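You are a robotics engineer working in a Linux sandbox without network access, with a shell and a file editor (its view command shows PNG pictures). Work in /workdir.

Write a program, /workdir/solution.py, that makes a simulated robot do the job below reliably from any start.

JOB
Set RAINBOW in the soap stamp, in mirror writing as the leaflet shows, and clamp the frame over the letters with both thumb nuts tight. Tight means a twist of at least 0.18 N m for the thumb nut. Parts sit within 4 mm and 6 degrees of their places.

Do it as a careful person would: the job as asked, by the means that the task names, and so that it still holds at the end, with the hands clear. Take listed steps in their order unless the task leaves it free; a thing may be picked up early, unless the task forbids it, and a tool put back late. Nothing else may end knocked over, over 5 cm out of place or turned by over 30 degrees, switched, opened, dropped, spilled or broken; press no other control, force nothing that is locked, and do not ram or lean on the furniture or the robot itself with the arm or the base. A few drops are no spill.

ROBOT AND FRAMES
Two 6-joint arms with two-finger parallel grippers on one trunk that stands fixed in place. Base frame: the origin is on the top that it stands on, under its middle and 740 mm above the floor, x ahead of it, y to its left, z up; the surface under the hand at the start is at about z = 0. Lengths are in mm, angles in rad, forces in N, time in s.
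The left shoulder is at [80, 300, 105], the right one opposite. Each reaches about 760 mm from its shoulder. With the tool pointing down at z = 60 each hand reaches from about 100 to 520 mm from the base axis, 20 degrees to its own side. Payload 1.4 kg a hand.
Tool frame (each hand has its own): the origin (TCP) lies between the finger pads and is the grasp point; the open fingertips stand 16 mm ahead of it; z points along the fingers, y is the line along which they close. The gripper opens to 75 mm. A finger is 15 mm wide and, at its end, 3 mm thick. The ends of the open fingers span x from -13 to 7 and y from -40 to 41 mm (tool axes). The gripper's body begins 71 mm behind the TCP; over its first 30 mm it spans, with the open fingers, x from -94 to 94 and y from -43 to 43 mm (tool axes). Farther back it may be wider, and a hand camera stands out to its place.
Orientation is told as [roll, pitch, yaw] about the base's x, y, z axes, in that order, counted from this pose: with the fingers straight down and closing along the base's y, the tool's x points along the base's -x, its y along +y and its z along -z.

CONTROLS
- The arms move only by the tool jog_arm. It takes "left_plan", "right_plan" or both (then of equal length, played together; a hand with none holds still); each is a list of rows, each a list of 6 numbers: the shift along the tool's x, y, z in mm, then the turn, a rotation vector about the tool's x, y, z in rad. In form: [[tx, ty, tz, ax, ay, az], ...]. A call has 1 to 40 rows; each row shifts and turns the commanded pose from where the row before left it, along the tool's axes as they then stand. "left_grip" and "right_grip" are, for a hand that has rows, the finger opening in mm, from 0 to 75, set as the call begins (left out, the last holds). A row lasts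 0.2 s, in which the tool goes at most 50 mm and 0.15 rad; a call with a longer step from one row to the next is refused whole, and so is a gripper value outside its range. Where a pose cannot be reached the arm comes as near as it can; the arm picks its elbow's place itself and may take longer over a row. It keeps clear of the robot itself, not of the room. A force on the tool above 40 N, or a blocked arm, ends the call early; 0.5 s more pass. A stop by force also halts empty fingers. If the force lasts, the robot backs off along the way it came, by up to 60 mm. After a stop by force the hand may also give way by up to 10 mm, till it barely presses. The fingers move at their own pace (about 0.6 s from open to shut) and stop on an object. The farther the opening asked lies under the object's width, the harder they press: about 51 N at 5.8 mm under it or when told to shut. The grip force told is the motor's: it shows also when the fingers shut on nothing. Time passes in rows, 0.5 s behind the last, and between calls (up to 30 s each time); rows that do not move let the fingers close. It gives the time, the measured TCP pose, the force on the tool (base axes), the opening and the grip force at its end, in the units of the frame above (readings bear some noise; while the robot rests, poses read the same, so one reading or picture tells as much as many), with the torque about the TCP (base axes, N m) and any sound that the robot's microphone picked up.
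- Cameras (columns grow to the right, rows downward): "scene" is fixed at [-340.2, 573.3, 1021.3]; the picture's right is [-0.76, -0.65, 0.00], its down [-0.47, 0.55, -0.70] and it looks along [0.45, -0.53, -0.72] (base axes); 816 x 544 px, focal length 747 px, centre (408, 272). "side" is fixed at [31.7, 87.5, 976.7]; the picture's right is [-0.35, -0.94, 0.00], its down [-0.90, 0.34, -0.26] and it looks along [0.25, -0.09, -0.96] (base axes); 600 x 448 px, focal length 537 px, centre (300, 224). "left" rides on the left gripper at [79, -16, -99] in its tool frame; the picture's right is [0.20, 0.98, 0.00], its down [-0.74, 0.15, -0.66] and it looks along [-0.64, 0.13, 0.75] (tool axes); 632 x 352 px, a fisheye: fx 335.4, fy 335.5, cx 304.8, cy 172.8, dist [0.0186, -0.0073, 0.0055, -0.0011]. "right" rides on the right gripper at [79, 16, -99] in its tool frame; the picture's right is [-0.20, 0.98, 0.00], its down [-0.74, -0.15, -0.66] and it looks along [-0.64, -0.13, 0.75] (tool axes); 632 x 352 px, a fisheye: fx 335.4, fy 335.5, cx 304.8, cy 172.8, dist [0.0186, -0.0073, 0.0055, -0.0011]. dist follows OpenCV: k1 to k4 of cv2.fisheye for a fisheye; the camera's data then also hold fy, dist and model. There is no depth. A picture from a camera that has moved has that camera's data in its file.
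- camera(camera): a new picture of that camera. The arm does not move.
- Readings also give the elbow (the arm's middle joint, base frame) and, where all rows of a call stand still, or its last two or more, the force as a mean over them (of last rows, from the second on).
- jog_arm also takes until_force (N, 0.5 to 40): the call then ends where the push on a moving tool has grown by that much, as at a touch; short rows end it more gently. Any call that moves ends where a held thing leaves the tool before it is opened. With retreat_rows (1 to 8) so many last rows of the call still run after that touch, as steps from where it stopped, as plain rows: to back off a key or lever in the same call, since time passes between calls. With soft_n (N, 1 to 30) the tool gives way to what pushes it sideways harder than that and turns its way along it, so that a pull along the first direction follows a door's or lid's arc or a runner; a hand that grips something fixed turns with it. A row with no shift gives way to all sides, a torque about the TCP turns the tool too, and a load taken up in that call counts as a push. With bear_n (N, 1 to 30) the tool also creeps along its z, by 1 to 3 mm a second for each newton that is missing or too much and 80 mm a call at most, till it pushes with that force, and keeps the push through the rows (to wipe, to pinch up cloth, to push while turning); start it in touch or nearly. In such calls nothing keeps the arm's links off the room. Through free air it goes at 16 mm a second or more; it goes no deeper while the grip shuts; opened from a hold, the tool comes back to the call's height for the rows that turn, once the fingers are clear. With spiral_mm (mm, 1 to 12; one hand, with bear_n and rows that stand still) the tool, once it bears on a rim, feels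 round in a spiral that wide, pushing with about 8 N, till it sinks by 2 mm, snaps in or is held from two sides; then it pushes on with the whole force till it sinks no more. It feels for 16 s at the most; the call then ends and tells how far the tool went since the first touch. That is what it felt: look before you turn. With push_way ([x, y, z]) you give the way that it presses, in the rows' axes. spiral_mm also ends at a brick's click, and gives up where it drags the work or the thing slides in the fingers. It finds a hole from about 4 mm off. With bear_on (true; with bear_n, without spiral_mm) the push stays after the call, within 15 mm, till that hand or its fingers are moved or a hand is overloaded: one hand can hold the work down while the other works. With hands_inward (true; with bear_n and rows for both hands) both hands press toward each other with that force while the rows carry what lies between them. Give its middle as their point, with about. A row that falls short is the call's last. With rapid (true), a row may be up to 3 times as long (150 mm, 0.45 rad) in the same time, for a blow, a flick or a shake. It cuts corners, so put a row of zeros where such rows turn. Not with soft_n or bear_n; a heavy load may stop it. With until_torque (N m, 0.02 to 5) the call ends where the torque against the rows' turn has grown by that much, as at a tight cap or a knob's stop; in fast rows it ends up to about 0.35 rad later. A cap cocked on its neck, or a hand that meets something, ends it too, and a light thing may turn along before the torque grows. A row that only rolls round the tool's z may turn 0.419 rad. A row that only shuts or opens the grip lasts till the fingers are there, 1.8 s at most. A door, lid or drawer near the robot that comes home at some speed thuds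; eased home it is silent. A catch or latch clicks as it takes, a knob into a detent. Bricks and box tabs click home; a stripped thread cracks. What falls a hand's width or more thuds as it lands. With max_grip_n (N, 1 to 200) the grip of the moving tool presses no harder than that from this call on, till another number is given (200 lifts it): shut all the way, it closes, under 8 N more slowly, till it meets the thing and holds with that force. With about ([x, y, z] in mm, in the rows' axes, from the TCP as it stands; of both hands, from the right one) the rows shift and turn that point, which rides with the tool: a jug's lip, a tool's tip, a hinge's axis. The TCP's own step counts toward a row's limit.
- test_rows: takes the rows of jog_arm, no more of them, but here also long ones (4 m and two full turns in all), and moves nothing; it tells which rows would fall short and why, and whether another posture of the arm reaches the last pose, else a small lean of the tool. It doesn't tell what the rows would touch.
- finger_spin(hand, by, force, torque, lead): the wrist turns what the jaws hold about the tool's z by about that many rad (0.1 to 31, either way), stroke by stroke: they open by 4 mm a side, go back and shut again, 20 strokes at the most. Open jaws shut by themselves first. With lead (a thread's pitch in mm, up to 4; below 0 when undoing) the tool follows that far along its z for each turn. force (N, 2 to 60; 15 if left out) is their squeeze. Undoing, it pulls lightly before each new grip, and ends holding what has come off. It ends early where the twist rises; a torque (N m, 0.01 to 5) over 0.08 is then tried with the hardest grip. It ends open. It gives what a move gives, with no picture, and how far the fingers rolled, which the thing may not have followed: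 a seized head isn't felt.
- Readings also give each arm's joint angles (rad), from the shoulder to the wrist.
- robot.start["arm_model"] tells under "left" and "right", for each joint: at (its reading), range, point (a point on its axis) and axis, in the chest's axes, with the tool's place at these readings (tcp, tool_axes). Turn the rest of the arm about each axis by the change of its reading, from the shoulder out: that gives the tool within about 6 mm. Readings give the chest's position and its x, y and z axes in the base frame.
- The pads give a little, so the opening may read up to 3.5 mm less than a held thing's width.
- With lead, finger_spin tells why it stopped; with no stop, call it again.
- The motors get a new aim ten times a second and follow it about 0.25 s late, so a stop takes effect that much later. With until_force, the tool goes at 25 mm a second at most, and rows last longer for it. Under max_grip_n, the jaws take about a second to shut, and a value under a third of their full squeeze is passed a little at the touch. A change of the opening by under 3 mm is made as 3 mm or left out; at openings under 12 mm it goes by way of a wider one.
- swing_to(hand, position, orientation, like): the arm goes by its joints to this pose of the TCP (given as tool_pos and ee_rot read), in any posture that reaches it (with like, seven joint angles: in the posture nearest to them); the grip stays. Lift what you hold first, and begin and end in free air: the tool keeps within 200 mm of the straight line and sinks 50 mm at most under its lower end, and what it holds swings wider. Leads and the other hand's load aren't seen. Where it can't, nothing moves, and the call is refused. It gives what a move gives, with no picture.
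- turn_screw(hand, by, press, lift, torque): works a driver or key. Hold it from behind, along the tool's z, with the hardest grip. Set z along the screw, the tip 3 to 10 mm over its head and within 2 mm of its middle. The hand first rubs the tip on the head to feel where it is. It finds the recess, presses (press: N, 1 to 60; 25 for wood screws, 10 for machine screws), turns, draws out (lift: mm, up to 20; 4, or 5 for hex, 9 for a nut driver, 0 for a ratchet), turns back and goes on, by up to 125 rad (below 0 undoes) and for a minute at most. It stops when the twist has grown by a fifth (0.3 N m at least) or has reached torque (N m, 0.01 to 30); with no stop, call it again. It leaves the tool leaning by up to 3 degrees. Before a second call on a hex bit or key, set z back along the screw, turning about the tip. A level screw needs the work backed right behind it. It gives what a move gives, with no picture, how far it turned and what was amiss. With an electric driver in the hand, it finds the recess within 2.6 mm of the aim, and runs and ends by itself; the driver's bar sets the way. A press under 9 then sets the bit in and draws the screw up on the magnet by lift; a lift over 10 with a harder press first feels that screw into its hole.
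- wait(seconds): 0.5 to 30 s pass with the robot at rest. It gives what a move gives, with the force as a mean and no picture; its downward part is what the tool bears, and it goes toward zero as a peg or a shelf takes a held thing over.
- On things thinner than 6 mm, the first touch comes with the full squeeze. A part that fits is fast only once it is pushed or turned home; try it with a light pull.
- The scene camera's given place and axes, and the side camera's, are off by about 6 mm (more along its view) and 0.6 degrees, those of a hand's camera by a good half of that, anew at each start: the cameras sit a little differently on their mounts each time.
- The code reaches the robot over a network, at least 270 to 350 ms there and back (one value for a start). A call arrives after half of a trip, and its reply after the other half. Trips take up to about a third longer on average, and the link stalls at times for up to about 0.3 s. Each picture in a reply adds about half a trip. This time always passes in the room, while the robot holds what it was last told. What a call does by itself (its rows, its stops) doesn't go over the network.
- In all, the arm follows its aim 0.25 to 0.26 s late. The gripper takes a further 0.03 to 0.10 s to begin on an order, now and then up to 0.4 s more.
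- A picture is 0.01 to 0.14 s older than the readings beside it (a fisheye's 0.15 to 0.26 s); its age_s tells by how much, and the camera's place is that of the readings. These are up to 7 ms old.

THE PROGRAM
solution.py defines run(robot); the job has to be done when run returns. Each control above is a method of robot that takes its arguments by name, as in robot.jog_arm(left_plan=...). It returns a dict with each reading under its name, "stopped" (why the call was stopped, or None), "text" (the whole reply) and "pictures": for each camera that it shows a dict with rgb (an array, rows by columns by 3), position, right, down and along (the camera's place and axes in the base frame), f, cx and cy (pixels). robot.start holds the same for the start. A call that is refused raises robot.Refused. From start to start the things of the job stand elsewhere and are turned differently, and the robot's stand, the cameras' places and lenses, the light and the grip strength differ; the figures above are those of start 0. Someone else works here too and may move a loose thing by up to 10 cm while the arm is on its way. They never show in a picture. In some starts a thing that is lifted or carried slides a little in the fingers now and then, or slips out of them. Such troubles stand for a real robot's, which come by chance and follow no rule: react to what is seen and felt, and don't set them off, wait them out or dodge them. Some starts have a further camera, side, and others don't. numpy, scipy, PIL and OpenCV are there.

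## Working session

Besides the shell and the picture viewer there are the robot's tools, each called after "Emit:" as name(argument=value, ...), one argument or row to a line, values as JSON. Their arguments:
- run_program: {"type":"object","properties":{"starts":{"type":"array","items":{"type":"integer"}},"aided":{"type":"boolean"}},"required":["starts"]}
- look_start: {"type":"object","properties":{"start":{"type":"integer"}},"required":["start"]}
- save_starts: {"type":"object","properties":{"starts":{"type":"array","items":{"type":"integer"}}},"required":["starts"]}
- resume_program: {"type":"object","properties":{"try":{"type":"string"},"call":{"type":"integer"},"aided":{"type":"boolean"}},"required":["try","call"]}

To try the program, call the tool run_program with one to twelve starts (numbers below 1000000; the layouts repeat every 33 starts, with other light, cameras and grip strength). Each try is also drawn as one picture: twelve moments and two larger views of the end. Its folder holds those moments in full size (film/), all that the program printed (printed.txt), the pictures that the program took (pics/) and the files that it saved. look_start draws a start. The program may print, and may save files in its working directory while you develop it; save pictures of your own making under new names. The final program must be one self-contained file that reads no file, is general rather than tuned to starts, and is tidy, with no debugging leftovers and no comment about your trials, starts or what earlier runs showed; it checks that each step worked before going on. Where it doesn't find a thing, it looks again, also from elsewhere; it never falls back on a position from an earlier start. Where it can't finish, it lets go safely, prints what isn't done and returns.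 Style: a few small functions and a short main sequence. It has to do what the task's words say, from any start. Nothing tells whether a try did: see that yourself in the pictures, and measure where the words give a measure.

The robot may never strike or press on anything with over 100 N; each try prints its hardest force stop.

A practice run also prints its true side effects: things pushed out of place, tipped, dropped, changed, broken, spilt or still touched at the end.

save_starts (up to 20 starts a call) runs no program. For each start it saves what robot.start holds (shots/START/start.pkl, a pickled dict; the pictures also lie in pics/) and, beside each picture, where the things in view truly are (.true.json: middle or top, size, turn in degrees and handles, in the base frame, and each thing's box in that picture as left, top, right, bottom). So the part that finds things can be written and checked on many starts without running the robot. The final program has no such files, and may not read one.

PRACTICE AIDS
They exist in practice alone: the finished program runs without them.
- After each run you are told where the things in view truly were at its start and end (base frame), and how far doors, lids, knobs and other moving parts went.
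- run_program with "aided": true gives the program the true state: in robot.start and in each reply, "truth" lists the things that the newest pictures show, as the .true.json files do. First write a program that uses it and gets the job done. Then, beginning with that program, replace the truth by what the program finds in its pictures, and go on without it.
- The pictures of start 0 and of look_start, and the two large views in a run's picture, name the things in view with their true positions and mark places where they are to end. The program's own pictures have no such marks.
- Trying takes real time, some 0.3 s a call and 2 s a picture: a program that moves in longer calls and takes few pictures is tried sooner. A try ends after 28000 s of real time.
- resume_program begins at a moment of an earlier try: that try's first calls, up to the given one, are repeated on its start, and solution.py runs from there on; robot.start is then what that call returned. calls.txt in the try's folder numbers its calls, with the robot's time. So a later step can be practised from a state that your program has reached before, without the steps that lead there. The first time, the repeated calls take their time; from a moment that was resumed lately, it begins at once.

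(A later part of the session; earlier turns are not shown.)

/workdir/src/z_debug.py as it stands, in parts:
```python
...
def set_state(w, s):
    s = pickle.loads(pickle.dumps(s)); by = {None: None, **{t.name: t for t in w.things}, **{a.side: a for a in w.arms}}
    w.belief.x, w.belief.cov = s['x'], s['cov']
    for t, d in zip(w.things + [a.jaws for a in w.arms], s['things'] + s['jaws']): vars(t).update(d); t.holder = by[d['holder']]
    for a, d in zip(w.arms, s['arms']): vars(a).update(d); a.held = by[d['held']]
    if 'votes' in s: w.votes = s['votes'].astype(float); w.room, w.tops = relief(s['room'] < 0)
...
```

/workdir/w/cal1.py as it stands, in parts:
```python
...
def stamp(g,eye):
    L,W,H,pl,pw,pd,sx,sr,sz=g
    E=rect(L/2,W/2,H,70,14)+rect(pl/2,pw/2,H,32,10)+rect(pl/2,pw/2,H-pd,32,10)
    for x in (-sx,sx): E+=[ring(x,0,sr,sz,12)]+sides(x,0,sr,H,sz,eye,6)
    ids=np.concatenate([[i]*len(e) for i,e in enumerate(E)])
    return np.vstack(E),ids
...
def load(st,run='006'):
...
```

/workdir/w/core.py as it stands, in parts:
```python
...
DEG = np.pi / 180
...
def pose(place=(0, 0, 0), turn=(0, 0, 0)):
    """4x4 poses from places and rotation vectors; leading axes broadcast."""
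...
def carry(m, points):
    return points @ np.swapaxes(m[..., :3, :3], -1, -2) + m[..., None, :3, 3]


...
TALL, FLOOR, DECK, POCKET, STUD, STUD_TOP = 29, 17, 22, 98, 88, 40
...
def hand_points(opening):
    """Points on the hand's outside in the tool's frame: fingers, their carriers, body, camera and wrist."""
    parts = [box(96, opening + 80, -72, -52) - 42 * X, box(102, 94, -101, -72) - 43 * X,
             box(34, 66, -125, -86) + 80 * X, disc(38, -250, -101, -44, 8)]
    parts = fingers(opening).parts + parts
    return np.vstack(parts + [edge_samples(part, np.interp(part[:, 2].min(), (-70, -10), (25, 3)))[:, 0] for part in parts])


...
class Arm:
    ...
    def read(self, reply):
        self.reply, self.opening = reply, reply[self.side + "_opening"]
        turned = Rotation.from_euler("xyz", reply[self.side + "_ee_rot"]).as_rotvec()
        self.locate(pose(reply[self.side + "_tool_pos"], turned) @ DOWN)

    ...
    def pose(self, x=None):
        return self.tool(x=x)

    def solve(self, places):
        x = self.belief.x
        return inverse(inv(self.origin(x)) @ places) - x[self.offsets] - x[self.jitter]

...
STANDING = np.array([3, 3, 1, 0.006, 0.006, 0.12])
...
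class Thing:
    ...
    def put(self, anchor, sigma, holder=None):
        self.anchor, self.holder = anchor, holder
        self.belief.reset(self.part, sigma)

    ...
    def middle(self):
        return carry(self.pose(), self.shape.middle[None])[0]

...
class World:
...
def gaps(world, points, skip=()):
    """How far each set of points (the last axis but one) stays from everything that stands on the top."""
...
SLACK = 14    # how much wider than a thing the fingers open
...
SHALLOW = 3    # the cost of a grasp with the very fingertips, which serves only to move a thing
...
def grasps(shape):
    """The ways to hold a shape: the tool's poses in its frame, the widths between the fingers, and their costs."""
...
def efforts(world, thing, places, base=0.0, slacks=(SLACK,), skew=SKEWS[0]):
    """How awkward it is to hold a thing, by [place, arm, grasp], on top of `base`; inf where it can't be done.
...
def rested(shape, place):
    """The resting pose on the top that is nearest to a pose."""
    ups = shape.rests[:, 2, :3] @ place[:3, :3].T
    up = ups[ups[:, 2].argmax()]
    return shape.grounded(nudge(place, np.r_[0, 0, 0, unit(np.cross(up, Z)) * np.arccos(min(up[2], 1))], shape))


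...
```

```bash
cd /workdir/src; cat h_skill.py y_main.py z_debug.py
```

```text
# ---------------------------------------------------------------- picking and placing

def rested(shape, place):
    """The resting pose on the top that is nearest to a pose."""
    ups = shape.rests[:, 2, :3] @ place[:3, :3].T
    up = ups[ups[:, 2].argmax()]
    return shape.grounded(nudge(place, np.r_[0, 0, 0, unit(np.cross(up, Z)) * np.arccos(min(up[2], 1))], shape))


def holding(arm):
    return arm.held and abs(arm.opening + 1 - grasps(arm.held.shape)[1][arm.held.grasp]) < 4.5


def lifted(arm, hold):
    """Where the tool goes from a grasp: straight up, or close to the arm's foot back the way it came."""
    return pose(5 * Z) @ hold @ pose(-42 * Z) if arm.solve(hold)[2] > CRAMPED - 0.05 else pose(45 * Z) @ hold


def pick(world, thing, arm, grasp, skew, margin):
    """Looks at a thing from close by, grips it and lifts it. For a flat thing the fingertips go down to the top.
    The grasp has to be one that the arm could also make if the thing were nearer to its foot by the margin."""
    tools, widths, _ = grasps(thing.shape)
    before = thing.pose()
    hold = before @ tools[grasp] @ SKEWS[skew]
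    worst = pose(-margin * arm.outward(hold)) @ hold
    travel(world, arm, arm.raised(hold @ pose(-55 * Z), 0), widths[grasp] + SLACK + 6 * (skew > 0),
           [worst @ pose(-25 * Z), worst, pose(-4 * Z) @ worst, lifted(arm, worst)])
    if thing not in world.look(arm, thing).seen or not alike(before, thing.pose(), 7, 0.25):
        raise Trouble(f"{thing.name} is not where it was")
    hold = thing.pose() @ tools[grasp] @ SKEWS[skew]
    ground = thing.shape.bottom(thing.pose()).clip(0)
    flat = thing.shape in (FRAME, NUT) and ground < 5
    arm.glide(hold @ pose(-12 * Z), pose(3 * Z) @ hold)
    arm.settle(pose(1.5 * Z) @ hold)
    if flat:
        arm.glide(pose(-4.5 * Z) @ hold, step=2)
    note("grip", thing.name, untwist(inv(hold) @ arm.tool()), arm.reply[arm.side + "_contact_force"])
    arm.grip(0, 40)
    tips = flat * (fingers(widths[grasp]).bottom(arm.tool()) - ground)
    miss = untwist(inv(hold) @ pose(-np.clip(tips, -3, 3) * Z) @ arm.tool())[:3] * (1, 0, 1)
    thing.put(pose(-miss) @ inv(tools[grasp]), IN_HAND * (0.8, 0.5, 0.5 if flat and tips < 3 else 2, 0.5, 0.5, 0.5), arm)
    arm.held, thing.grasp = thing, grasp
    if not holding(arm):
        raise Trouble(f"the fingers missed {thing.name}")
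    arm.glide(pose(5 * Z) @ arm.tool(), lifted(arm, arm.tool()), step=8)


def check_hold(world, arm, *others):
    """Measures how the held thing sits in the fingers, along with other things. Returns all that was seen."""
    for _ in range(3):
        if not holding(arm):
            break
        seen = world.look(arm, arm.held, *others).seen
        if arm.held in seen:
            note("hold", arm.held.name, arm.opening, untwist(arm.held.local() @ grasps(arm.held.shape)[0][arm.held.grasp]))
            return seen
        world.belief.loosen(arm.held.part, 4 * IN_HAND)
    raise Trouble(f"{arm.held.name} is not in the fingers as it should be")


def tool_for(arm, place):
    """The tool's pose that brings the held thing to a pose."""
    return place @ inv(arm.held.local())


def release(arm):
    """Opens the fingers and lifts the hand off."""
    thing, arm.held = arm.held, None
    thing.put(thing.pose(), thing.sigma)
    thing.forget()
    arm.grip(grasps(thing.shape)[1][thing.grasp] + SLACK)
    arm.follow(rise(arm, arm.q, arm.tool()[2, 3] + 50))


def set_down(world, arm, place):
    """Stands the held thing on the top."""
    thing = arm.held
    travel(world, arm, arm.raised(tool_for(arm, place), 35), onward=[tool_for(arm, place)])
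    with suppress(Trouble):
        check_hold(world, arm)
    arm.glide(tool_for(arm, pose(-2.5 * Z) @ place))
    release(arm)
    thing.put(rested(thing.shape, thing.pose()), STANDING)
    thing.sure = True
    world.look(arm, thing)


def let_go(world):
    """Frees the hands: what they still hold is set down on the open top."""
    for arm in world.arms:
        for _ in range(3):
            with suppress(Trouble):
                if holding(arm):
                    set_down(world, arm, parking(world, arm))
        with suppress(Trouble):
            if holding(arm):
                arm.glide(pose(-arm.held.shape.bottom(arm.held.pose()) * Z) @ arm.tool(), until_force=15)
        with suppress(Trouble):
            if arm.held:
                release(arm)


# ---------------------------------------------------------------- fitting the parts

TAPS = [1.1 * i ** 0.5 * np.array([np.cos(2.4 * i), np.sin(2.4 * i)]) for i in range(14)]    # a sunflower's pattern


def guide(world, arm, slot, edge):
    """A function for the tool's poses that hold a thing off its slot: along the stamp, across it, up, and tilted
    about the line `edge` mm to one side of its middle. That side goes down; it is the one the arm manages better."""
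    def at(along, across, up, tilt, side=None):
        side = side or lower
        change = pose(slot[:3, 3] + (along, side * (across + edge), up), -side * tilt * DEG * X)
        return tool_for(arm, world.stamp.pose() @ change @ pose(-slot[:3, 3] - side * edge * Y) @ slot)

    lower = max((1, -1), key=lambda side: arm.leeway(arm.solve(at(0, 0, 20, 15, side))))
    return at


def height_over(world, thing, slot):
    return (inv(world.stamp.pose() @ slot) @ thing.pose())[2, 3]


def set_letter(world, arm, slot):
    """Puts the held block in the pocket like a book on a shelf: one end of its foot first, that end against
    the wall, upright, and then along the row up to its neighbour."""
    at = guide(world, arm, slot, 0)
    for deep in (2, 0, -2):
        travel(world, arm, arm.raised(at(-10, -3.5, 42, 12), 0))
        seen = check_hold(world, arm, world.stamp)
        arm.glide(at(-8, -3.5, 15, 12))
        if world.stamp not in seen | check_hold(world, arm, world.stamp):
            world.stamp.forget()
            raise Trouble("the stamp is not where it was")
        arm.settle(at(-5, -3.5, 12, 12))
        arm.glide(at(-1.5, -3.5, 10, 12), at(-1.5, -3.5, deep, 12), at(3, -3.5, deep, 12), at(-2, -3.5, deep, 12), step=1.5)
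        note("down", untwist(inv(world.stamp.pose() @ slot) @ arm.held.pose()), arm.reply[arm.side + "_contact_force"])
        low = min(height_over(world, arm.held, slot), 5.5) + deep - 4
        arm.glide(at(-1.5, 7, low, 12), at(-1.5, 4, low - 6, 0), at(-1.5, 0, low - 6, 0), at(4, 0, low - 5, 0), step=1.5)
        note("pressed", untwist(inv(world.stamp.pose() @ slot) @ arm.held.pose()), arm.reply[arm.side + "_contact_force"])
        if height_over(world, arm.held, slot) < 2.8:
            return release(arm)
    raise Trouble(f"{arm.held.name} does not go into the pocket")


def set_frame(world, arm, slot):
    """Hooks one rail of the held frame behind the letters, swings it level over them and works it down the studs."""
    at = guide(world, arm, slot, 10.85)
    for _ in range(3):
        travel(world, arm, arm.raised(at(1.3, 3.5, 50, 18), 0))
        check_hold(world, arm, world.stamp)
        arm.glide(at(1.3, 3.5, 29, 18))
        check_hold(world, arm, world.stamp)
        arm.settle(at(1.3, 3.5, 28, 18))
        arm.glide(at(1.3, 3.5, 19.5, 18), at(1.3, -1.5, 19.5, 18), at(1.3, -1.5, 19.5, 0), at(0, 0, 18, 0), step=1.2)
        note("hooked", untwist(inv(world.stamp.pose() @ slot) @ arm.held.pose()))
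        check_hold(world, arm, world.stamp)
        arm.glide(at(0, 0, 11, 0), step=1.2)
        note("studs", untwist(inv(world.stamp.pose() @ slot) @ arm.held.pose()))
        arm.glide(*[at(r * np.cos(a), r * np.sin(a), 11, 0) for r, a in zip(np.linspace(2.5, 0, 20), np.arange(20))], step=2)
        note("shaken", untwist(inv(world.stamp.pose() @ slot) @ arm.held.pose()))
        arm.glide(at(0, 0, -5, 0), step=2)
        note("pressed", untwist(inv(world.stamp.pose() @ slot) @ arm.held.pose()), arm.reply[arm.side + "_contact_force"])
        if height_over(world, arm.held, slot) < 3:
            return release(arm)
    raise Trouble("the frame does not go over the letters and studs")


def set_nut(world, arm, slot):
    """Taps the held nut on its stud, first beside its hole and then round about the middle, until it drops on
    or the stud keeps it from moving aside."""
    def at(up, aside=(0, 0)):
        return tool_for(arm, world.stamp.pose() @ pose((*aside, up)) @ slot)

    for first in (0, np.pi, 0):
        travel(world, arm, arm.raised(at(34), 0))
        check_hold(world, arm, world.stamp, world.frame)
        arm.glide(at(11))
        check_hold(world, arm, world.stamp, world.frame)
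        closing = (inv(world.stamp.pose()) @ at(0))[:2, :2] @ turn(Z, first)[:2, 1]
        heights, landings, drift = [], [], np.zeros(2)
        for spot in [5 * closing, *TAPS]:
            top = max(heights, default=4)
            arm.settle(at(top + 3.5, spot - drift))
            arm.glide(at(top - 6.5, spot - drift), step=1.5)
            *landed, height = (inv(world.stamp.pose()) @ arm.held.pose() - slot)[:3, 3]
            note("tap", spot, np.array(landed), round(height, 1))
            landings.append(landed)
            if heights and height < top - 1.8 or len(landings) == 4 and np.ptp(landings, axis=0).max() < 2.2:
                return release(arm)
            heights.append(height)
            drift = (drift + 0.4 * (landed - spot)).clip(-3, 3)
            arm.glide(pose(4 * Z) @ arm.tool(), step=1.5)
    raise Trouble(f"{arm.held.name} does not go onto its stud")


def in_place(world, thing, slot):
    """Looks whether a thing lies flat in its slot; if not, it counts as loose again."""
    spread, tolerance = SEATS[thing.shape.colour if thing.shape in (FRAME, NUT) else "letter"]
    thing.put(slot, spread, world.stamp)
    thing.sure = True
    arm = max(world.arms, key=unfolded)
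    seen = thing in world.look(arm, thing, world.stamp).seen or inspect(world, thing, world.arms)
    note("after", thing.name, seen, untwist(inv(slot) @ thing.local()))
    if seen and np.all(abs(untwist(inv(slot) @ thing.local())) < tolerance):
        return True
    thing.put(thing.pose(), LOOSE * (0.1, 0.1, 2, 2, 2, 0.4))
    thing.sure = seen
    return False


def mount(world, thing, slots, fit, steepest=35 * DEG):
    """Brings a thing to one of its poses in the stamp and checks it there; whatever goes wrong, it begins anew."""
    tools = grasps(thing.shape)[0][:, :3, :3]
    grudge, attempts = np.zeros((2, len(tools))), 0
    while attempts < 12:
        arm, attempts = None, attempts + 1
        try:
            find(world, world.stamp)
            find(world, thing)
            if alike(thing.pose(), rested(thing.shape, thing.pose()), 4, 0.13):
                thing.put(rested(thing.shape, thing.pose()), STANDING)
            arm, grasp, skew, place, direct = plan(world, thing, world.stamp.pose() @ slots, steepest, grudge)
            slot = inv(world.stamp.pose()) @ place
            pick(world, thing, arm, grasp, skew, 6 if attempts < 3.5 else 0)
            if not direct:
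                set_down(world, arm, place)
                continue
            fit(world, arm, slot)
            if in_place(world, thing, slot):
                return
        except Trouble as trouble:
            if not isinstance(trouble, Blocked):
                print(f"Trying again: {trouble}.")
            note("trouble", trouble)
            attempts += trouble.cost - 1
            if arm:
                apart = ((tools - tools[grasp]) ** 2).sum((1, 2))
                grudge[world.arms.index(arm)] += 3 * (apart < 0.01) if isinstance(trouble, Blocked) else np.exp(-2.5 * apart)
                grudge[world.arms.index(arm), grasp] += 2
            else:
                thing.forget()
                world.rack.forget()
            let_go(world)
    raise Trouble(f"{thing.name} could not be put in its place")


# ---------------------------------------------------------------- tightening the nuts

TIGHT = 0.45    # N m as read, of which up to 0.25 may be the arm's own friction
WIDE = 46    # the opening between strokes
NUT_SEAT, PITCH = 31, 1    # the frame's top, and how far a nut sinks in one turn


def stroke(world, arm, nut):
    """The joint path of the longest clockwise turn that a hand's fingers can make round a nut on its stud."""
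    stud = pose((nut.anchor[0, 3], 0, NUT_SEAT + 20), np.outer(np.arange(0, 360, 7) * DEG, Z))
    q = arm.solve(world.stamp.pose() @ stud @ DOWN)
    q = q[q[:, 5].argsort()]
    runs = ndimage.label((arm.leeway(q) > 0.02) & (clearance(world, arm, q, WIDE, skip=[nut, world.frame]) > 1))[0]
    return q[(runs > 0) & (runs == np.bincount(runs, runs > 0).argmax())]


def turn_nut(world, nut):
    """One stroke on a nut. Near the frame it goes step by step and ends where the nut withstands the twist.
    Tells whether it did so from the start."""
    arm = max(world.arms, key=lambda arm: len(stroke(world, arm, nut)) + 8 * unfolded(arm))
    travel(world, arm, arm.raised(arm.tool(stroke(world, arm, nut)[0]), 40), WIDE)
    nut.put(nut.anchor, (0.3, 0.3, 1.3, 0.01, 0.01, 0), world.stamp)
    world.look(arm, nut, world.frame, world.stamp)
    path, careful, felt, step = stroke(world, arm, nut), nut.anchor[2, 3] < NUT_SEAT + 1.8, 0, 0
    note("stroke", nut.name, arm.side, len(path), nut.local()[:3, 3], truth(world, arm, 'nut', 'frame'))
    try:
        above = pose((max(nut.anchor[2, 3], nut.local()[2, 3]) - NUT_SEAT + 12) * Z) @ arm.tool(path[0])
        arm.glide(above, step=6)
        arm.settle(above)
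        arm.glide(arm.tool(path[0]))
        arm.grip(0)
        for step, piece in enumerate(np.array_split(path[1:], len(path) // 2 if careful else 1)):
            if abs(arm.opening - 24.3) > 2:
                raise Trouble(f"the fingers lost {nut.name}")
            arm.follow(piece, rest=3)
            felt = arm.reply[arm.side + "_ft_torque"][2]
            note("  felt", felt, arm.opening, arm.reply[arm.side + "_contact_force"])
            if felt > TIGHT:
                break
    except Trouble as trouble:
        print(trouble)
        note("trouble", trouble)
    nut.anchor[2, 3] = max(nut.anchor[2, 3] - PITCH * (arm.q[5] - path[0, 5]) / (2 * np.pi), NUT_SEAT)
    arm.grip(WIDE)
    return careful and felt > TIGHT and step < 5


def tighten(world):
    """Runs the nuts down by turns, so that the frame stays level, until neither gives."""
    firm = 0
    for nut in world.nuts * 24:
        firm = firm + 1 if turn_nut(world, nut) else 0
        if firm == 3:
            return
    raise Trouble("the thumb nuts do not get tight")


def letter_slots(block):
    """A block's poses in the stamp: seen from above, the word runs from right to left."""
    widths = [width for _, width in LETTERS.values()]
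    i = list(LETTERS).index(block.name)
    slot = pose((POCKET / 2 - sum(widths[:i]) - widths[i] / 2, 0, FLOOR))
    return np.array([slot] if block.name in STROKES else [slot, slot @ HALF_TURN])


def absent_letters(world):
    """Looks across the stamp and tells the letters whose colour does not show in their place."""
    along = world.stamp.pose()[:3, 0]
    arm, q = min(viewpoints(world, world.stamp, world.arms), key=lambda way: abs(way[0].tool(way[1])[:3, 0] @ along) > 0.35)
    travel(world, arm, q, 60)
    view = world.look(arm, world.stamp)
    for block in world.blocks:
        view.focus(block)
        fit, share = match(view, block.shape, (inv(view.place(world.belief.x)) @ block.pose())[None])
        note("row", block.name, fit, share)
        if share > 0.4 and fit < 0.15:
            yield block


def set_word(world):
    for block in world.blocks:
        mount(world, block, letter_slots(block), set_letter)
    for block in list(absent_letters(world)):
        if not in_place(world, block, block.anchor):
            mount(world, block, letter_slots(block), set_letter)


def clamp(world):
    mount(world, world.frame, pose(23 * Z, [0 * Z, np.pi * Z]), set_frame)
    for nut, x in zip(world.nuts, (STUD, -STUD)):
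        mount(world, nut, pose((x, 0, 37), np.outer(np.arange(0, 360, 20) * DEG, Z)), set_nut, 3 * DEG)
    tighten(world)


def run(robot):
    world = World(robot)
    try:
        for arm in world.arms:
            sweep(world, arm)
        set_word(world)
        clamp(world)
        print("RAINBOW is set and clamped.")
    except Trouble as trouble:
        print("Not done:", trouble)
        let_go(world)
    fold(world)


# ---------------------------------------------------------------- debug
import os, pickle, time
DBG = dict(n=0, calls=0, marks=[], out='.', txt=[])
import builtins
def dprint(*a):
    with open('dbg.txt', 'a') as f: builtins.print(*a, file=f)
np.set_printoptions(linewidth=200, suppress=True, precision=2)
def _dots(im, px, c, s, r=14):
    for p in px:
        if np.abs(p).max() < 3000: cv2.circle(im, (int(((p[0]+.5)*s-.5)*16), int(((p[1]+.5)*s-.5)*16)), r, c, -1, cv2.LINE_AA, 4)
def _img(view, s):
    im = view.rgb[..., ::-1]; im = 255 * (im / 255) ** .7
    return cv2.resize(im.astype(np.uint8), None, fx=s, fy=s, interpolation=cv2.INTER_CUBIC)
def _save(im, tag):
    os.makedirs(DBG['out'] + '/dbg', exist_ok=True); cv2.imwrite(f"{DBG['out']}/dbg/{DBG['n']:03d}_{tag}.jpg", im); DBG['n'] += 1
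def show(t):
    M = t.pose(); return f"{t.name}:{t.middle().round(1)} yaw {np.degrees(np.arctan2(M[1,0],M[0,0])):.1f} tilt {np.degrees(np.arccos(M[2,2].clip(-1,1))):.1f}"
def note(kind, *a, **k):
    if kind == 'track':
        view, thing, place, points, least = a; ok = not (k['fit'] < .3 or k['support'] < least or k['surprise'] > 30)
        DBG['marks'].append((view, view.project(carry(place, points)), ok))
        DBG['txt'].append(f"{thing.name}{'' if ok else '!!'} {k['fit']:.2f}m{merit(view, thing.shape, place[None])[0]:.2f}/{k['share']:.2f}/{k['support']:.2f}/{k['surprise']:.0f}")
    elif kind == 'letter':
        DBG['txt'].append(f"[{k['upright']:+.2f}]"); DBG.setdefault('letters', []).append((a[1].name, a[0].sample(a[0].project(carry(a[2] @ (HALF_TURN if k['upright'] < 0 else np.eye(4)), grid(np.arange(-10, 10.1, .25), np.arange(12, -12.1, -.25), [TALL])))).reshape(81, 97, 3).swapaxes(0, 1), k['upright']))
    elif kind == 'look':
        view, world, arm, wanted, seen = a; im = _img(view, 2)
        for v, px, ok in DBG['marks']:
            if v is view: _dots(im, px, (0, 255, 0) if ok else (0, 0, 255), 2)
        dprint(f"#{DBG['n']} c{DBG.get('calls')} look {arm.side[0]} {arm.tool()[:3,3].round()} {[t.name for t in wanted]}:", ' '.join(DBG['txt']).replace('0.', '.').replace('1.00', '1'))
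        DBG.setdefault('views', []).append((DBG['calls'], arm.side, arm.aim.copy(), arm.opening))
        _save(im, arm.side); DBG['marks'] = []; DBG['txt'] = []
    elif kind == 'lead':
        if a[2] > .38: DBG['txt'].append(f"?{a[0].name}{a[1][:2,3].round().astype(int).tolist()}{'' if a[1][2,2]>.9 else 'L'}{a[2]:.2f}".replace(', ', ','))
    elif kind == 'chart':
        if a[1] < 2: return
        w = a[0]; im = np.stack([128 + w.room * 3, 128 + w.votes * 60, 255 * (w.room > 0)], -1).clip(0, 255).astype(np.uint8)
        im = cv2.resize(im, None, fx=3, fy=3, interpolation=0)
        for t in w.standing(): _dots(im, (carry(t.pose(), t.shape.outline[:, 0])[:, 1::-1] - w.spots[0, 0, 1::-1]) / 4, (0, 0, 0), 3, 14)
        _save(im[::-1, ::-1], 'chart')
    else: dprint(kind, *a, *(f'{n}={v}' for n, v in k.items()))
np.set_printoptions(legacy='1.25')
class Tap:
    def __init__(s, robot): s.r = robot; s.start = robot.start; s.Refused = robot.Refused; s.log = [('start', {}, s.slim(robot.start))]; DBG['calls'] = 0
    def slim(s, r):
        r = dict(r)
        if r.get('pictures'): r['pictures'] = {c: dict(p, rgb=cv2.imencode('.png', p['rgb'])[1]) for c, p in r['pictures'].items()}
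        return r
    def __getattr__(s, name):
        def call(**k):
            try: r = getattr(s.r, name)(**k)
            except s.Refused as e: print('REFUSED', name, e); s.log.append((name, k, str(e))); raise
            s.log.append((name, k, s.slim(r))); DBG['calls'] += 1
            if r.get('stopped') or 'short' in r['text'] or 'leant' in r['text'] or name == 'finger_spin' or 'sound' in r['text'] or 'heard' in r['text'].lower(): dprint(f"   c{DBG['calls']} {name}:", r.get('stopped'), '|', ' '.join(l for l in r['text'].split('\n') if not l.startswith(('left', 'right', 'chest', 'time')))[:400])
            return r
        return call
_run = run
def run(robot):
    tap = Tap(robot); t = time.process_time()
    if 'resume' in DBG: tap.now = tap.start; tap.start = DBG['resume'][3]; DBG['calls'] = DBG['resume'][1]; tap.log = [('start', {}, tap.start)] * (DBG['calls'] + 1)
    try: _run(tap)
    finally:
        pickle.dump(tap.log, open('log.pkl', 'wb')); pickle.dump(DBG.get('letters'), open('letters.pkl', 'wb')); pickle.dump(DBG.get('views'), open('views.pkl', 'wb')); pickle.dump(DBG.get('plays'), open('plays.pkl', 'wb')); pickle.dump((DBG.get('states'), DBG.get('mounts')), open('states.pkl', 'wb')); import resource; print('cpu', round(time.process_time() - t), 'MB', resource.getrusage(0).ru_maxrss // 1024)
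def get_state(w):
    nm = lambda h: None if h is None else getattr(h, 'side', None) or h.name
    th = lambda t: {k: (nm(v) if k == 'holder' else v) for k, v in vars(t).items() if k not in ('shape', 'belief', 'sigma')}
    return pickle.loads(pickle.dumps(dict(x=w.belief.x, cov=w.belief.cov.astype(float), things=[th(t) for t in w.things], jaws=[th(a.jaws) for a in w.arms],
        arms=[{k: (nm(v) if k == 'held' else v) for k, v in vars(a).items() if k not in ('robot', 'belief', 'jaws', 'reply')} for a in w.arms])))
def set_state(w, s):
    s = pickle.loads(pickle.dumps(s)); by = {None: None, **{t.name: t for t in w.things}, **{a.side: a for a in w.arms}}
    w.belief.x, w.belief.cov = s['x'], s['cov']
    for t, d in zip(w.things + [a.jaws for a in w.arms], s['things'] + s['jaws']): vars(t).update(d); t.holder = by[d['holder']]
    for a, d in zip(w.arms, s['arms']): vars(a).update(d); a.held = by[d['held']]
    if 'votes' in s: w.votes = s['votes'].astype(float); w.room, w.tops = relief(s['room'] < 0)
_look, _mount = World.look, mount
def look(w, arm, *wanted):
    DBG.setdefault('states', []).append((DBG['n'], DBG['calls'], arm.side, [t.name for t in wanted], get_state(w)))
    return _look(w, arm, *wanted)
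World.look = look
def mount(w, thing, *a, **k):
    if 'resume' in DBG:
        if thing.name != DBG['resume'][0]: return
        set_state(w, DBG.pop('resume')[2])
    dprint('==== mount', thing.name, 'at call', DBG['calls'])
    DBG.setdefault('mounts', {})[thing.name] = DBG['calls'], dict(get_state(w), votes=w.votes.astype('f2'), room=w.room.astype('f2'))
    return _mount(w, thing, *a, **k)
_sweep = sweep
def sweep(*a):
    if 'resume' not in DBG: _sweep(*a)
def truth(world, arm, *names):
    r = world.robot.log[-1][2]
    return ' | '.join(f"{t['name'][:5]} {t['centre']} yaw {t['yaw']} t{t['tilt']}" for t in r.get('truth', []) if any(n in t['name'] for n in names) and norm(t['centre'] - arm.tool()[:3, 3]) < 130)
_play = Arm.play
def play(a, aims, **k):
    q0, aim0 = a.q, a.aim
    try: _play(a, aims, **k)
    finally: DBG.setdefault('plays', []).append((DBG['calls'], a.side, q0, aim0, np.array(aims), a.q, a.reply[a.side + '_contact_force'], k, a.reply['time_s']))
Arm.play = play
_absent = absent_letters
def absent_letters(w): return [] if 'resume' in DBG else _absent(w)
```

```bash
cd /workdir/w; cat t24.py; cat resume.py; cat t31.py; cat brief.sh; export OMP_NUM_THREADS=1; python t24.py 047_start64 "nut 1" 2>&1 | tail -40
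```

```text
from lib import *
import core,fake
d=sorted(glob.glob(f'/workdir/runs/{sys.argv[1]}*'))[0];name=sys.argv[2]
exec(open('/workdir/src/z_debug.py').read().split('def get_state')[1].join(['def get_state','']).split('_look, _mount')[0])
call,state=pickle.load(open(d+'/states.pkl','rb'))[1][name]
class R: start=fake.fat(pickle.load(open(d+'/log.pkl','rb'))[0][2])
w=World(R);set_state(w,state);t=[t for t in w.things if t.name==name][0]
t.put(rested(t.shape,t.pose()),STANDING);print(t.pose())
tools,widths,costs=grasps(t.shape)
e0=efforts(w,t,t.pose()[None],costs+np.zeros((2,1)),())[0];e1=efforts(w,t,t.pose()[None],costs+np.zeros((2,1)))[0]
for a,arm in enumerate(w.arms):
    print(arm.side,np.isfinite(e0[a]).sum(),np.isfinite(e1[a]).sum())
    seen=set()
    for g in np.argsort(e0[a]):
        key=tuple(tools[g][:3,:3].round(2).ravel())
        if not np.isfinite(e0[a,g]) or key in seen: continue
        seen.add(key);h=t.pose()@tools[g];pts=carry(h,hand_points(widths[g]+SLACK));gp=gaps(w,pts[:,None],[t]);k=gp.argmin()
        print('  ',g,e0[a,g].round(1),e1[a,g].round(1),'dir',h[:3,2],'cam',h[:3,0],'q',arm.solve(h),'gap',gp.min().round(1),pts[k].round())
# python resume.py RUN NAME : builds solution.py so that it goes on at that mount of that run
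import sys,glob,pickle,zlib,base64,os
d=sorted(glob.glob(f'/workdir/runs/{sys.argv[1]}*'))[0];name=sys.argv[2]
call,state=pickle.load(open(d+'/states.pkl','rb'))[1][name]
start=pickle.load(open(d+'/log.pkl','rb'))[0][2]
start=dict(start,pictures={c:{k:v for k,v in p.items() if k!='rgb'} for c,p in start['pictures'].items()})
blob=base64.b85encode(zlib.compress(pickle.dumps((name,call,state,start)))).decode()
os.system('sh /workdir/w/build.sh')
open('/workdir/solution.py','a').write(f'\nimport zlib, base64\nDBG["resume"] = pickle.loads(zlib.decompress(base64.b85decode({blob!r})))\n')
print(os.path.basename(d),'call',call,len(blob))
from lib import *
d=sorted(glob.glob(f'/workdir/runs/{sys.argv[1]}*'))[0]
call,st=pickle.load(open(d+'/states.pkl','rb'))[1][sys.argv[2]]
room,votes=np.float32(st['room']),np.float32(st['votes'])
im=np.stack([128+room*3,128+votes*60,255*(room>0)],-1).clip(0,255).astype(np.uint8)[:130,:150]
cv2.imwrite('m1.png',cv2.resize(im,None,fx=5,fy=5,interpolation=0)[::-1,::-1])
# brief.sh run from to regex : notes, looks reduced to the things in regex
f=$(ls -d /workdir/runs/$1*|head -1)/dbg.txt
python3 - "$f" "$2" "$3" "$4" <<'P'
import sys,re
f,a,b,rx=sys.argv[1:];on=not a
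for l in open(f):
    l=l.rstrip()
    if a and l.startswith('==== mount '+a): on=True
    elif b and on and re.match(b,l): break
    if not on: continue
    if l.startswith('#'):
        h,t=l.split(']:',1);t=' '.join(m.group(0) for m in re.finditer(r'\??(%s)(\[[-\d,]+\]L?[.\d]+|(!!)? [-.\dm/]+( \[[-+.\d]+\])?)'%rx,t))
        if not t and h.endswith('['): continue
        l=re.sub(r"[ .']+",' ',h)+'] '+t
    l=re.sub(r"hand would fall short|the arm would meet the robot's|posture|reaches the last pose",'',l)
    print(re.sub(r' +',' ',l)[:190])
P
   92 1.5 1.7 dir [ 0.19 -0.43 -0.88] cam [-0.36  0.8  -0.47] q [-0.54  0.14  2.15  0.43  0.27  0.55] gap 31.6 [326.  73.  40.]
   164 1.6 2.3 dir [ 0.45  0.12 -0.88] cam [-0.86 -0.22 -0.47] q [-0.72  0.2   2.06  0.58 -0.4  -0.9 ] gap 6.7 [222.  48.  47.]
   74 1.6 1.7 dir [ 0.04 -0.47 -0.88] cam [-0.07  0.88 -0.47] q [-0.51  0.21  2.05  0.59  0.4   0.93] gap 34.0 [364.  93.   5.]
   24 1.6 1.8 dir [-0.14 -0.1  -0.98] cam [ 0.81  0.55 -0.17] q [-0.65  0.36  1.82  1.01  0.17  1.91] gap 21.3 [339.  62.  33.]
   182 1.6 2.3 dir [ 0.39  0.26 -0.88] cam [-0.73 -0.5  -0.47] q [-0.74  0.29  1.94  0.78 -0.47 -1.3 ] gap 6.7 [218.  52.  47.]
   56 1.6 1.8 dir [-0.13 -0.45 -0.88] cam [ 0.24  0.85 -0.47] q [-0.49  0.3   1.93  0.8   0.48  1.33] gap 34.0 [361.  87.   5.]
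   200 1.6 2.0 dir [ 0.27  0.38 -0.88] cam [-0.52 -0.72 -0.47] q [-0.74  0.39  1.8   1.01 -0.48 -1.69] gap 14.2 [238.   7.  58.]
   38 1.6 2.9 dir [-0.27 -0.38 -0.88] cam [ 0.52  0.72 -0.47] q [-0.49  0.4   1.79  1.02  0.48  1.73] gap 4.0 [447. 186.  47.]
   126 1.8 2.0 dir [ 0.52 -0.25 -0.82] cam [-0.74  0.36 -0.57] q [-0.65  0.03  2.33  0.17 -0.12 -0.17] gap 28.3 [343.  69.  39.]
   108 1.8 2.0 dir [ 0.4  -0.41 -0.82] cam [-0.57  0.59 -0.57] q [-0.57  0.03  2.33  0.17  0.13  0.19] gap 20.7 [274. 218.  31.]
   144 1.8 2.2 dir [ 0.57 -0.06 -0.82] cam [-0.82  0.08 -0.57] q [-0.72  0.07  2.27  0.27 -0.34 -0.53] gap 14.1 [221.  78.  41.]
   90 1.8 2.1 dir [ 0.24 -0.52 -0.82] cam [-0.34  0.75 -0.57] q [-0.5   0.08  2.27  0.28  0.35  0.55] gap 19.4 [319. 235.  31.]
   195 1.9 inf dir [-0.39 -0.26 -0.88] cam [-0.73 -0.5   0.47] q [-0.33  0.72  1.45  1.27  0.38 -0.86] gap -28.4 [483. 137.  63.]
   69 1.9 2.4 dir [ 0.13  0.45 -0.88] cam [0.24 0.85 0.47] q [-0.9   0.71  1.47  1.26 -0.39  0.9 ] gap 9.5 [335. -12.  22.]
   162 1.9 8.0 dir [ 0.56  0.14 -0.82] cam [-0.79 -0.2  -0.57] q [-0.77  0.16  2.14  0.48 -0.51 -0.93] gap 0.8 [218.  47.  31.]
   72 1.9 2.1 dir [ 0.04 -0.57 -0.82] cam [-0.06  0.82 -0.57] q [-0.45  0.17  2.14  0.49  0.52  0.96] gap 19.5 [315. 232.  31.]
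   213 1.9 inf dir [-0.27 -0.38 -0.88] cam [-0.52 -0.72  0.47] q [-0.28  0.56  1.73  1.03  0.45 -1.17] gap -16.0 [459. 157.  31.]
   51 1.9 inf dir [ 0.27  0.38 -0.88] cam [0.52 0.72 0.47] q [-0.95  0.54  1.74  1.02 -0.46  1.21] gap -1.1 [232.  45.  22.]
   180 1.9 inf dir [ 0.47  0.32 -0.82] cam [-0.68 -0.46 -0.57] q [-0.8   0.28  1.97  0.76 -0.6  -1.35] gap -0.0 [214.  50.  31.]
   54 1.9 2.1 dir [-0.16 -0.55 -0.82] cam [ 0.22  0.79 -0.57] q [-0.43  0.3   1.96  0.77  0.6   1.39] gap 34.0 [361.  86.   6.]
   231 1.9 2.3 dir [-0.13 -0.45 -0.88] cam [-0.24 -0.85  0.47] q [-0.26  0.38  2.    0.77  0.49 -1.54] gap 14.4 [431. 188.  22.]
   33 1.9 3.1 dir [ 0.39  0.26 -0.88] cam [0.73 0.5  0.47] q [-0.97  0.36  2.01  0.76 -0.49  1.58] gap 4.4 [242.  55.  22.]
   198 2.0 3.0 dir [ 0.33  0.47 -0.82] cam [-0.48 -0.67 -0.57] q [-0.8   0.42  1.77  1.05 -0.6  -1.77] gap 4.8 [239.   9.  31.]
   36 2.0 3.3 dir [-0.33 -0.47 -0.82] cam [ 0.48  0.67 -0.57] q [-0.43  0.44  1.76  1.07  0.6   1.82] gap 4.0 [441. 177.  41.]
   215 2.2 inf dir [-0.33 -0.47 -0.82] cam [-0.48 -0.67  0.57] q [-0.24  0.62  1.69  1.08  0.56 -1.1 ] gap -20.0 [463. 163.  25.]
   53 2.2 inf dir [ 0.33  0.47 -0.82] cam [0.48 0.67 0.57] q [-1.    0.6   1.71  1.06 -0.56  1.14] gap -6.0 [228.  39.  17.]
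   233 2.2 2.6 dir [-0.16 -0.55 -0.82] cam [-0.22 -0.79  0.57] q [-0.21  0.42  2.01  0.75  0.61 -1.48] gap 14.4 [431. 189.   8.]
   35 2.2 inf dir [ 0.47  0.32 -0.82] cam [0.68 0.46 0.57] q [-1.02  0.4   2.03  0.74 -0.61  1.52] gap -4.2 [241.  55.   8.]
   102 2.3 2.7 dir [-0.14  0.31 -0.94] cam [-0.39  0.86  0.34] q [-0.73  0.83  1.19  1.43 -0.14  0.41] gap 10.6 [343.  49.  23.]
   156 2.3 inf dir [-0.34  0.03 -0.94] cam [-0.94  0.09  0.34] q [-0.5   0.84  1.18  1.44  0.13 -0.37] gap -11.3 [455. 148.  35.]
   220 2.6 2.7 dir [ 0.09  0.33 -0.94] cam [-0.25 -0.9  -0.34] q [-0.67  0.42  1.74  1.11 -0.32 -1.97] gap 34.0 [327. 111.   4.]
   71 2.7 inf dir [ 0.16  0.55 -0.82] cam [0.22 0.79 0.57] q [-0.94  0.8   1.38  1.35 -0.47  0.83] gap -3.8 [314.  -7.   8.]
   197 2.8 inf dir [-0.47 -0.32 -0.82] cam [-0.68 -0.46  0.57] q [-0.3   0.82  1.37  1.37  0.46 -0.79] gap -40.0 [488. 140.  46.]
   246 2.9 3.1 dir [ 0.03 -0.34 -0.94] cam [ 0.07 -0.94  0.34] q [-0.35  0.19  2.18  0.61  0.32 -2.01] gap 25.1 [293. 201.  35.]
   249 3.2 3.5 dir [ 0.04 -0.47 -0.88] cam [ 0.07 -0.88  0.47] q [-0.28  0.19  2.25  0.51  0.45 -1.96] gap 16.0 [293. 205.  22.]
   87 3.2 3.8 dir [-0.04  0.47 -0.88] cam [-0.07  0.88  0.47] q [-0.83  0.86  1.2   1.46 -0.29  0.62] gap 8.5 [317.  50.  18.]
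   251 3.2 3.7 dir [ 0.04 -0.57 -0.82] cam [ 0.06 -0.82  0.57] q [-0.23  0.22  2.31  0.41  0.58 -1.93] gap 11.4 [304. 221.  22.]
   177 3.3 inf dir [-0.45 -0.12 -0.88] cam [-0.86 -0.22  0.47] q [-0.4   0.88  1.19  1.47  0.29 -0.58] gap -17.9 [474.  83.  38.]
   15 3.5 4.2 dir [ 0.45  0.12 -0.88] cam [0.86 0.22 0.47] q [-0.95  0.18  2.26  0.5  -0.45  2.  ] gap 6.4 [244.  51.  22.]
   17 3.5 inf dir [ 0.56  0.14 -0.82] cam [0.79 0.2  0.57] q [-1.    0.2   2.32  0.39 -0.57  1.96] gap -4.2 [237.  72.   8.]
```

```bash
cd /workdir/w; export OMP_NUM_THREADS=1; cat > t33.py <<'E'
from lib import *
import core,fake
d=sorted(glob.glob(f'/workdir/runs/{sys.argv[1]}*'))[0];name=sys.argv[2]
exec(open('/workdir/src/z_debug.py').read().split('def get_state')[1].join(['def get_state','']).split('_look, _mount')[0])
call,state=pickle.load(open(d+'/states.pkl','rb'))[1][name]
class R: start=fake.fat(pickle.load(open(d+'/log.pkl','rb'))[0][2])
w=World(R);set_state(w,state);t=[t for t in w.things if t.name==name][0]
t.put(rested(t.shape,t.pose()),STANDING)
for th in w.things: print(th.name, th.middle().round(1), th.pose()[:3,0].round(2), th.sure, th.holder and th.holder.name)
x=STUD if name=='nut 1' else -STUD
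goals=w.stamp.pose()@pose((x, 0, 37), np.outer(np.arange(0, 360, 20) * DEG, Z))
tools,widths,costs=grasps(t.shape)
fit = (-tools[:, 2, 2] > np.cos(3*DEG)) & (costs < SHALLOW)
e0=efforts(w,t,goals,np.where(fit,0,np.inf),());e1=efforts(w,t,goals,np.where(fit,0,np.inf),(-6,SLACK))
for a,arm in enumerate(w.arms):
    print(arm.side,np.isfinite(e0[:,a]).sum(),np.isfinite(e1[:,a]).sum())
    g=np.nonzero(fit)[0][0]
    for p in range(len(goals)):
        h=goals[p]@tools[g];pts=carry(h,hand_points(widths[g]+SLACK));gp=gaps(w,pts[:,None],[t]);k=gp.argmin()
        print('  ',p,e0[p,a,g].round(1),e1[p,a,g].round(1),'cam',h[:3,0].round(2),'q',arm.solve(h).round(2),'gap',gp.min().round(1),pts[k].round())
E
python t33.py 047_start64 "nut 1"; sed -n '/mount frame/,/mount nut 1/p' ../runs/047*/dbg.txt | cut -c1-250 | tail -30
```

```text
stamp [214.  -40.1  20.5] [-0.01 -1.    0.  ] True None
frame [213.2 -38.3  30.6] [ 0.02  1.   -0.07] True stamp
R [212.7 -80.5  32. ] [ 0.   -1.   -0.08] True stamp
A [214.2 -69.2  32. ] [-0.02 -1.    0.02] True stamp
I [213.7 -57.2  32. ] [ 0.    1.   -0.01] True stamp
N [214.6 -45.1  32. ] [-0.04 -1.    0.03] True stamp
B [214.7 -31.9  32. ] [-0.04 -1.    0.02] True stamp
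O [214.3 -17.4  32. ] [ 0.   -1.   -0.03] True stamp
W [213.6  -2.9  32. ] [-0.02 -1.    0.02] True stamp
nut 1 [344.1  98.8   6. ] [-0.97 -0.25 -0.  ] True None
nut 2 [287.8 232.6   5. ] [-0.42 -0.91 -0.03] True None
rack [312.5 -66.9   6.5] [-0.   -1.    0.01] True None
right 468 0
   0 inf inf cam [ 0.01  1.   -0.  ] q [ 0.7  -0.25  2.32  1.06  0.01  2.26] gap -1.5 [ 193. -133.   39.]
   1 0.7 inf cam [-0.33  0.94 -0.  ] q [ 0.67 -0.19  2.28  1.05  0.01  1.87] gap -2.2 [ 195. -137.   39.]
   2 0.2 inf cam [-0.63  0.77 -0.  ] q [ 0.66 -0.13  2.23  1.04  0.01  1.52] gap -2.2 [ 195. -137.   39.]
   3 0.1 inf cam [-0.86  0.51 -0.01] q [ 0.67 -0.07  2.18  1.03  0.01  1.18] gap 0.1 [ 227. -114.   40.]
   4 0.1 inf cam [-0.98  0.19 -0.01] q [ 0.7  -0.02  2.13  1.03  0.01  0.86] gap 0.1 [ 212. -108.   40.]
   5 0.1 inf cam [-0.99 -0.16 -0.01] q [0.74 0.02 2.09 1.03 0.01 0.56] gap -0.1 [ 205. -110.   39.]
   6 0.0 inf cam [-0.87 -0.49 -0.01] q [0.8  0.04 2.06 1.03 0.01 0.26] gap -0.5 [ 200. -113.   39.]
   7 0.0 inf cam [-0.65 -0.76 -0.  ] q [ 0.85  0.05  2.06  1.03  0.01 -0.04] gap -1.6 [ 229. -139.   40.]
   8 0.1 inf cam [-0.35 -0.94 -0.  ] q [ 0.91  0.04  2.07  1.03  0.01 -0.33] gap -1.4 [ 230. -137.   40.]
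   9 0.1 inf cam [-0.01 -1.    0.  ] q [ 0.96  0.01  2.09  1.03  0.01 -0.63] gap -1.5 [ 193. -132.   39.]
   10 0.1 inf cam [ 0.33 -0.94  0.  ] q [ 1.   -0.03  2.13  1.03  0.01 -0.94] gap -2.2 [ 195. -137.   39.]
   11 0.1 inf cam [ 0.63 -0.77  0.  ] q [ 1.03 -0.08  2.18  1.03  0.01 -1.26] gap -2.2 [ 194. -137.   39.]
   12 0.2 inf cam [ 0.86 -0.51  0.01] q [ 1.04 -0.14  2.23  1.04  0.01 -1.59] gap 0.1 [ 226. -114.   40.]
   13 1.4 inf cam [ 0.98 -0.19  0.01] q [ 1.02 -0.2   2.28  1.05  0.01 -1.96] gap 0.1 [ 211. -108.   39.]
   14 inf inf cam [0.99 0.16 0.01] q [ 0.99 -0.25  2.32  1.06  0.01 -2.34] gap -0.1 [ 205. -110.   39.]
   15 inf inf cam [0.87 0.49 0.01] q [ 0.92 -0.29  2.35  1.07  0.01 -2.76] gap -0.5 [ 199. -114.   39.]
   16 inf inf cam [0.65 0.76 0.  ] q [ 0.84 -0.3   2.36  1.08  0.01  3.1 ] gap -1.4 [ 230. -138.   40.]
   17 inf inf cam [0.35 0.94 0.  ] q [ 0.76 -0.29  2.35  1.07  0.01  2.67] gap -1.5 [ 230. -138.   40.]
left 252 0
   0 inf inf cam [ 0.01  1.   -0.  ] q [-1.26  1.04  0.52  1.56 -0.    0.34] gap -1.5 [ 193. -133.   39.]
   1 inf inf cam [-0.33  0.94 -0.  ] q [-1.23  1.08  0.44  1.6  -0.    0.02] gap -2.2 [ 195. -137.   39.]
   2 inf inf cam [-0.63  0.77 -0.  ] q [-1.2   1.05  0.51  1.56 -0.   -0.3 ] gap -2.2 [ 195. -137.   39.]
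   3 inf inf cam [-0.86  0.51 -0.01] q [-1.17  0.97  0.66  1.49 -0.   -0.62] gap 0.1 [ 227. -114.   40.]
   4 3.7 inf cam [-0.98  0.19 -0.01] q [-1.15  0.88  0.82  1.42 -0.   -0.95] gap 0.1 [ 212. -108.   40.]
   5 0.7 inf cam [-0.99 -0.16 -0.01] q [-1.13  0.8   0.97  1.35 -0.   -1.29] gap -0.1 [ 205. -110.   39.]
   6 0.2 inf cam [-0.87 -0.49 -0.01] q [-1.13  0.72  1.11  1.29 -0.   -1.63] gap -0.5 [ 200. -113.   39.]
   7 1.7 inf cam [-0.65 -0.76 -0.  ] q [-1.14  0.65  1.23  1.25 -0.   -1.99] gap -1.6 [ 229. -139.   40.]
   8 inf inf cam [-0.35 -0.94 -0.  ] q [-1.16  0.59  1.32  1.21 -0.   -2.36] gap -1.4 [ 230. -137.   40.]
   9 inf inf cam [-0.01 -1.    0.  ] q [-1.19  0.56  1.37  1.19 -0.   -2.74] gap -1.5 [ 193. -132.   39.]
   10 inf inf cam [ 0.33 -0.94  0.  ] q [-1.23  0.55  1.39  1.18 -0.   -3.12] gap -2.2 [ 195. -137.   39.]
   11 inf inf cam [ 0.63 -0.77  0.  ] q [-1.26  0.56  1.37  1.19 -0.    2.77] gap -2.2 [ 194. -137.   39.]
   12 inf inf cam [ 0.86 -0.51  0.01] q [-1.29  0.59  1.32  1.21 -0.    2.39] gap 0.1 [ 226. -114.   40.]
   13 inf inf cam [ 0.98 -0.19  0.01] q [-1.32  0.64  1.23  1.24 -0.    2.02] gap 0.1 [ 211. -108.   39.]
   14 0.2 inf cam [0.99 0.16 0.01] q [-1.32  0.71  1.12  1.29 -0.    1.67] gap -0.1 [ 205. -110.   39.]
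   15 0.7 inf cam [0.87 0.49 0.01] q [-1.32  0.79  0.98  1.35 -0.    1.32] gap -0.5 [ 199. -114.   39.]
   16 3.4 inf cam [0.65 0.76 0.  ] q [-1.31  0.88  0.82  1.42 -0.    0.98] gap -1.4 [ 230. -138.   40.]
   17 inf inf cam [0.35 0.94 0.  ] q [-1.29  0.97  0.67  1.49 -0.    0.66] gap -1.5 [ 230. -138.   40.]
==== mount frame at call 307
plan frame right 10 [140. 120.   0.] cost=13.6 skew=0 direct=inf least=4.9 tool=[[0.0, 0.0, -1.0], [40.0, 0.0, 18.0]]
#0 c310 look r [ 350. -212.   73.] ['frame']: frame .97m.67/.52/.76/0
grip frame [-0.3  -0.25 -0.44 -0.   -0.   -0.  ] [2.4, -0.4, 8.8]
#1 c319 look r [177. 120.  44.] ['frame']: frame .97m.70/.56/.92/3 stamp .52m.45/.55/.91/3 nut 2 .65m.62/.96/.98/4
hold frame 39.6 [-0.22 -0.02 -0.2  -0.01  0.01  0.01]
#2 c323 look r [179. 113.  68.] ['frame']: stamp .56m.50/.56/.89/1 frame .97m.70/.51/.85/1 nut 1 .70m.66/.84/1/3 nut 2 .71m.66/1/.97/5
plan frame right 2 direct cost=5.3 skew=0 direct=5.3 least=4.9 tool=[[0.0, 0.0, -1.0], [-0.0, 0.0, 18.0]]
#3 c326 look r [133. 118.  72.] ['frame']: stamp .41m.41/.45/.87/0 frame .94m.76/.75/.90/1
grip frame [ 1.4   0.46  0.41 -0.   -0.   -0.  ] [2.5, 5.4, 5.4]
slide -0.5
#4 c337 look r [202. -44.  91.] ['frame', 'stamp']: frame .96m.76/.67/.73/2 rack .67m.64/.54/.99/0
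hold frame 39.4 [-0.79  0.01 -0.27 -0.   -0.   -0.01]
slide -0.0
#5 c339 look r [205. -42.  73.] ['frame', 'stamp']: frame .85m.72/.68/.71/1 rack .62m.64/.59/.99/0
hold frame 39.4 [-0.69 -0.14 -0.4  -0.01  0.   -0.  ]
hooked [ 0.79 -0.23 17.7  -0.   -0.   -0.  ]
slide -0.0
#6 c345 look r [213. -41.  59.] ['frame', 'stamp']: frame .91m.73/.69/.85/1 rack .60m.65/.71/.99/0
hold frame 39.4 [-0.72 -0.46 -0.19 -0.02  0.   -0.  ]
studs [ 0.26 -0.22 12.73  0.   -0.   -0.  ]
shaken [ 0.9  -2.65  9.67 -0.01 -0.   -0.01]
pressed [ 0.61 -0.33  0.1  -0.    0.    0.  ] [0.5, 0.7, 6.2]
#7 c351 look r [213. -41.  87.] ['frame', 'stamp']: frame .82m.61/.43/.50/9 rack .65m.66/.62/.97/1
after frame True [ 1.57  0.81  3.14  0.02  0.07 -0.  ]
==== mount nut 1 at call 351
```

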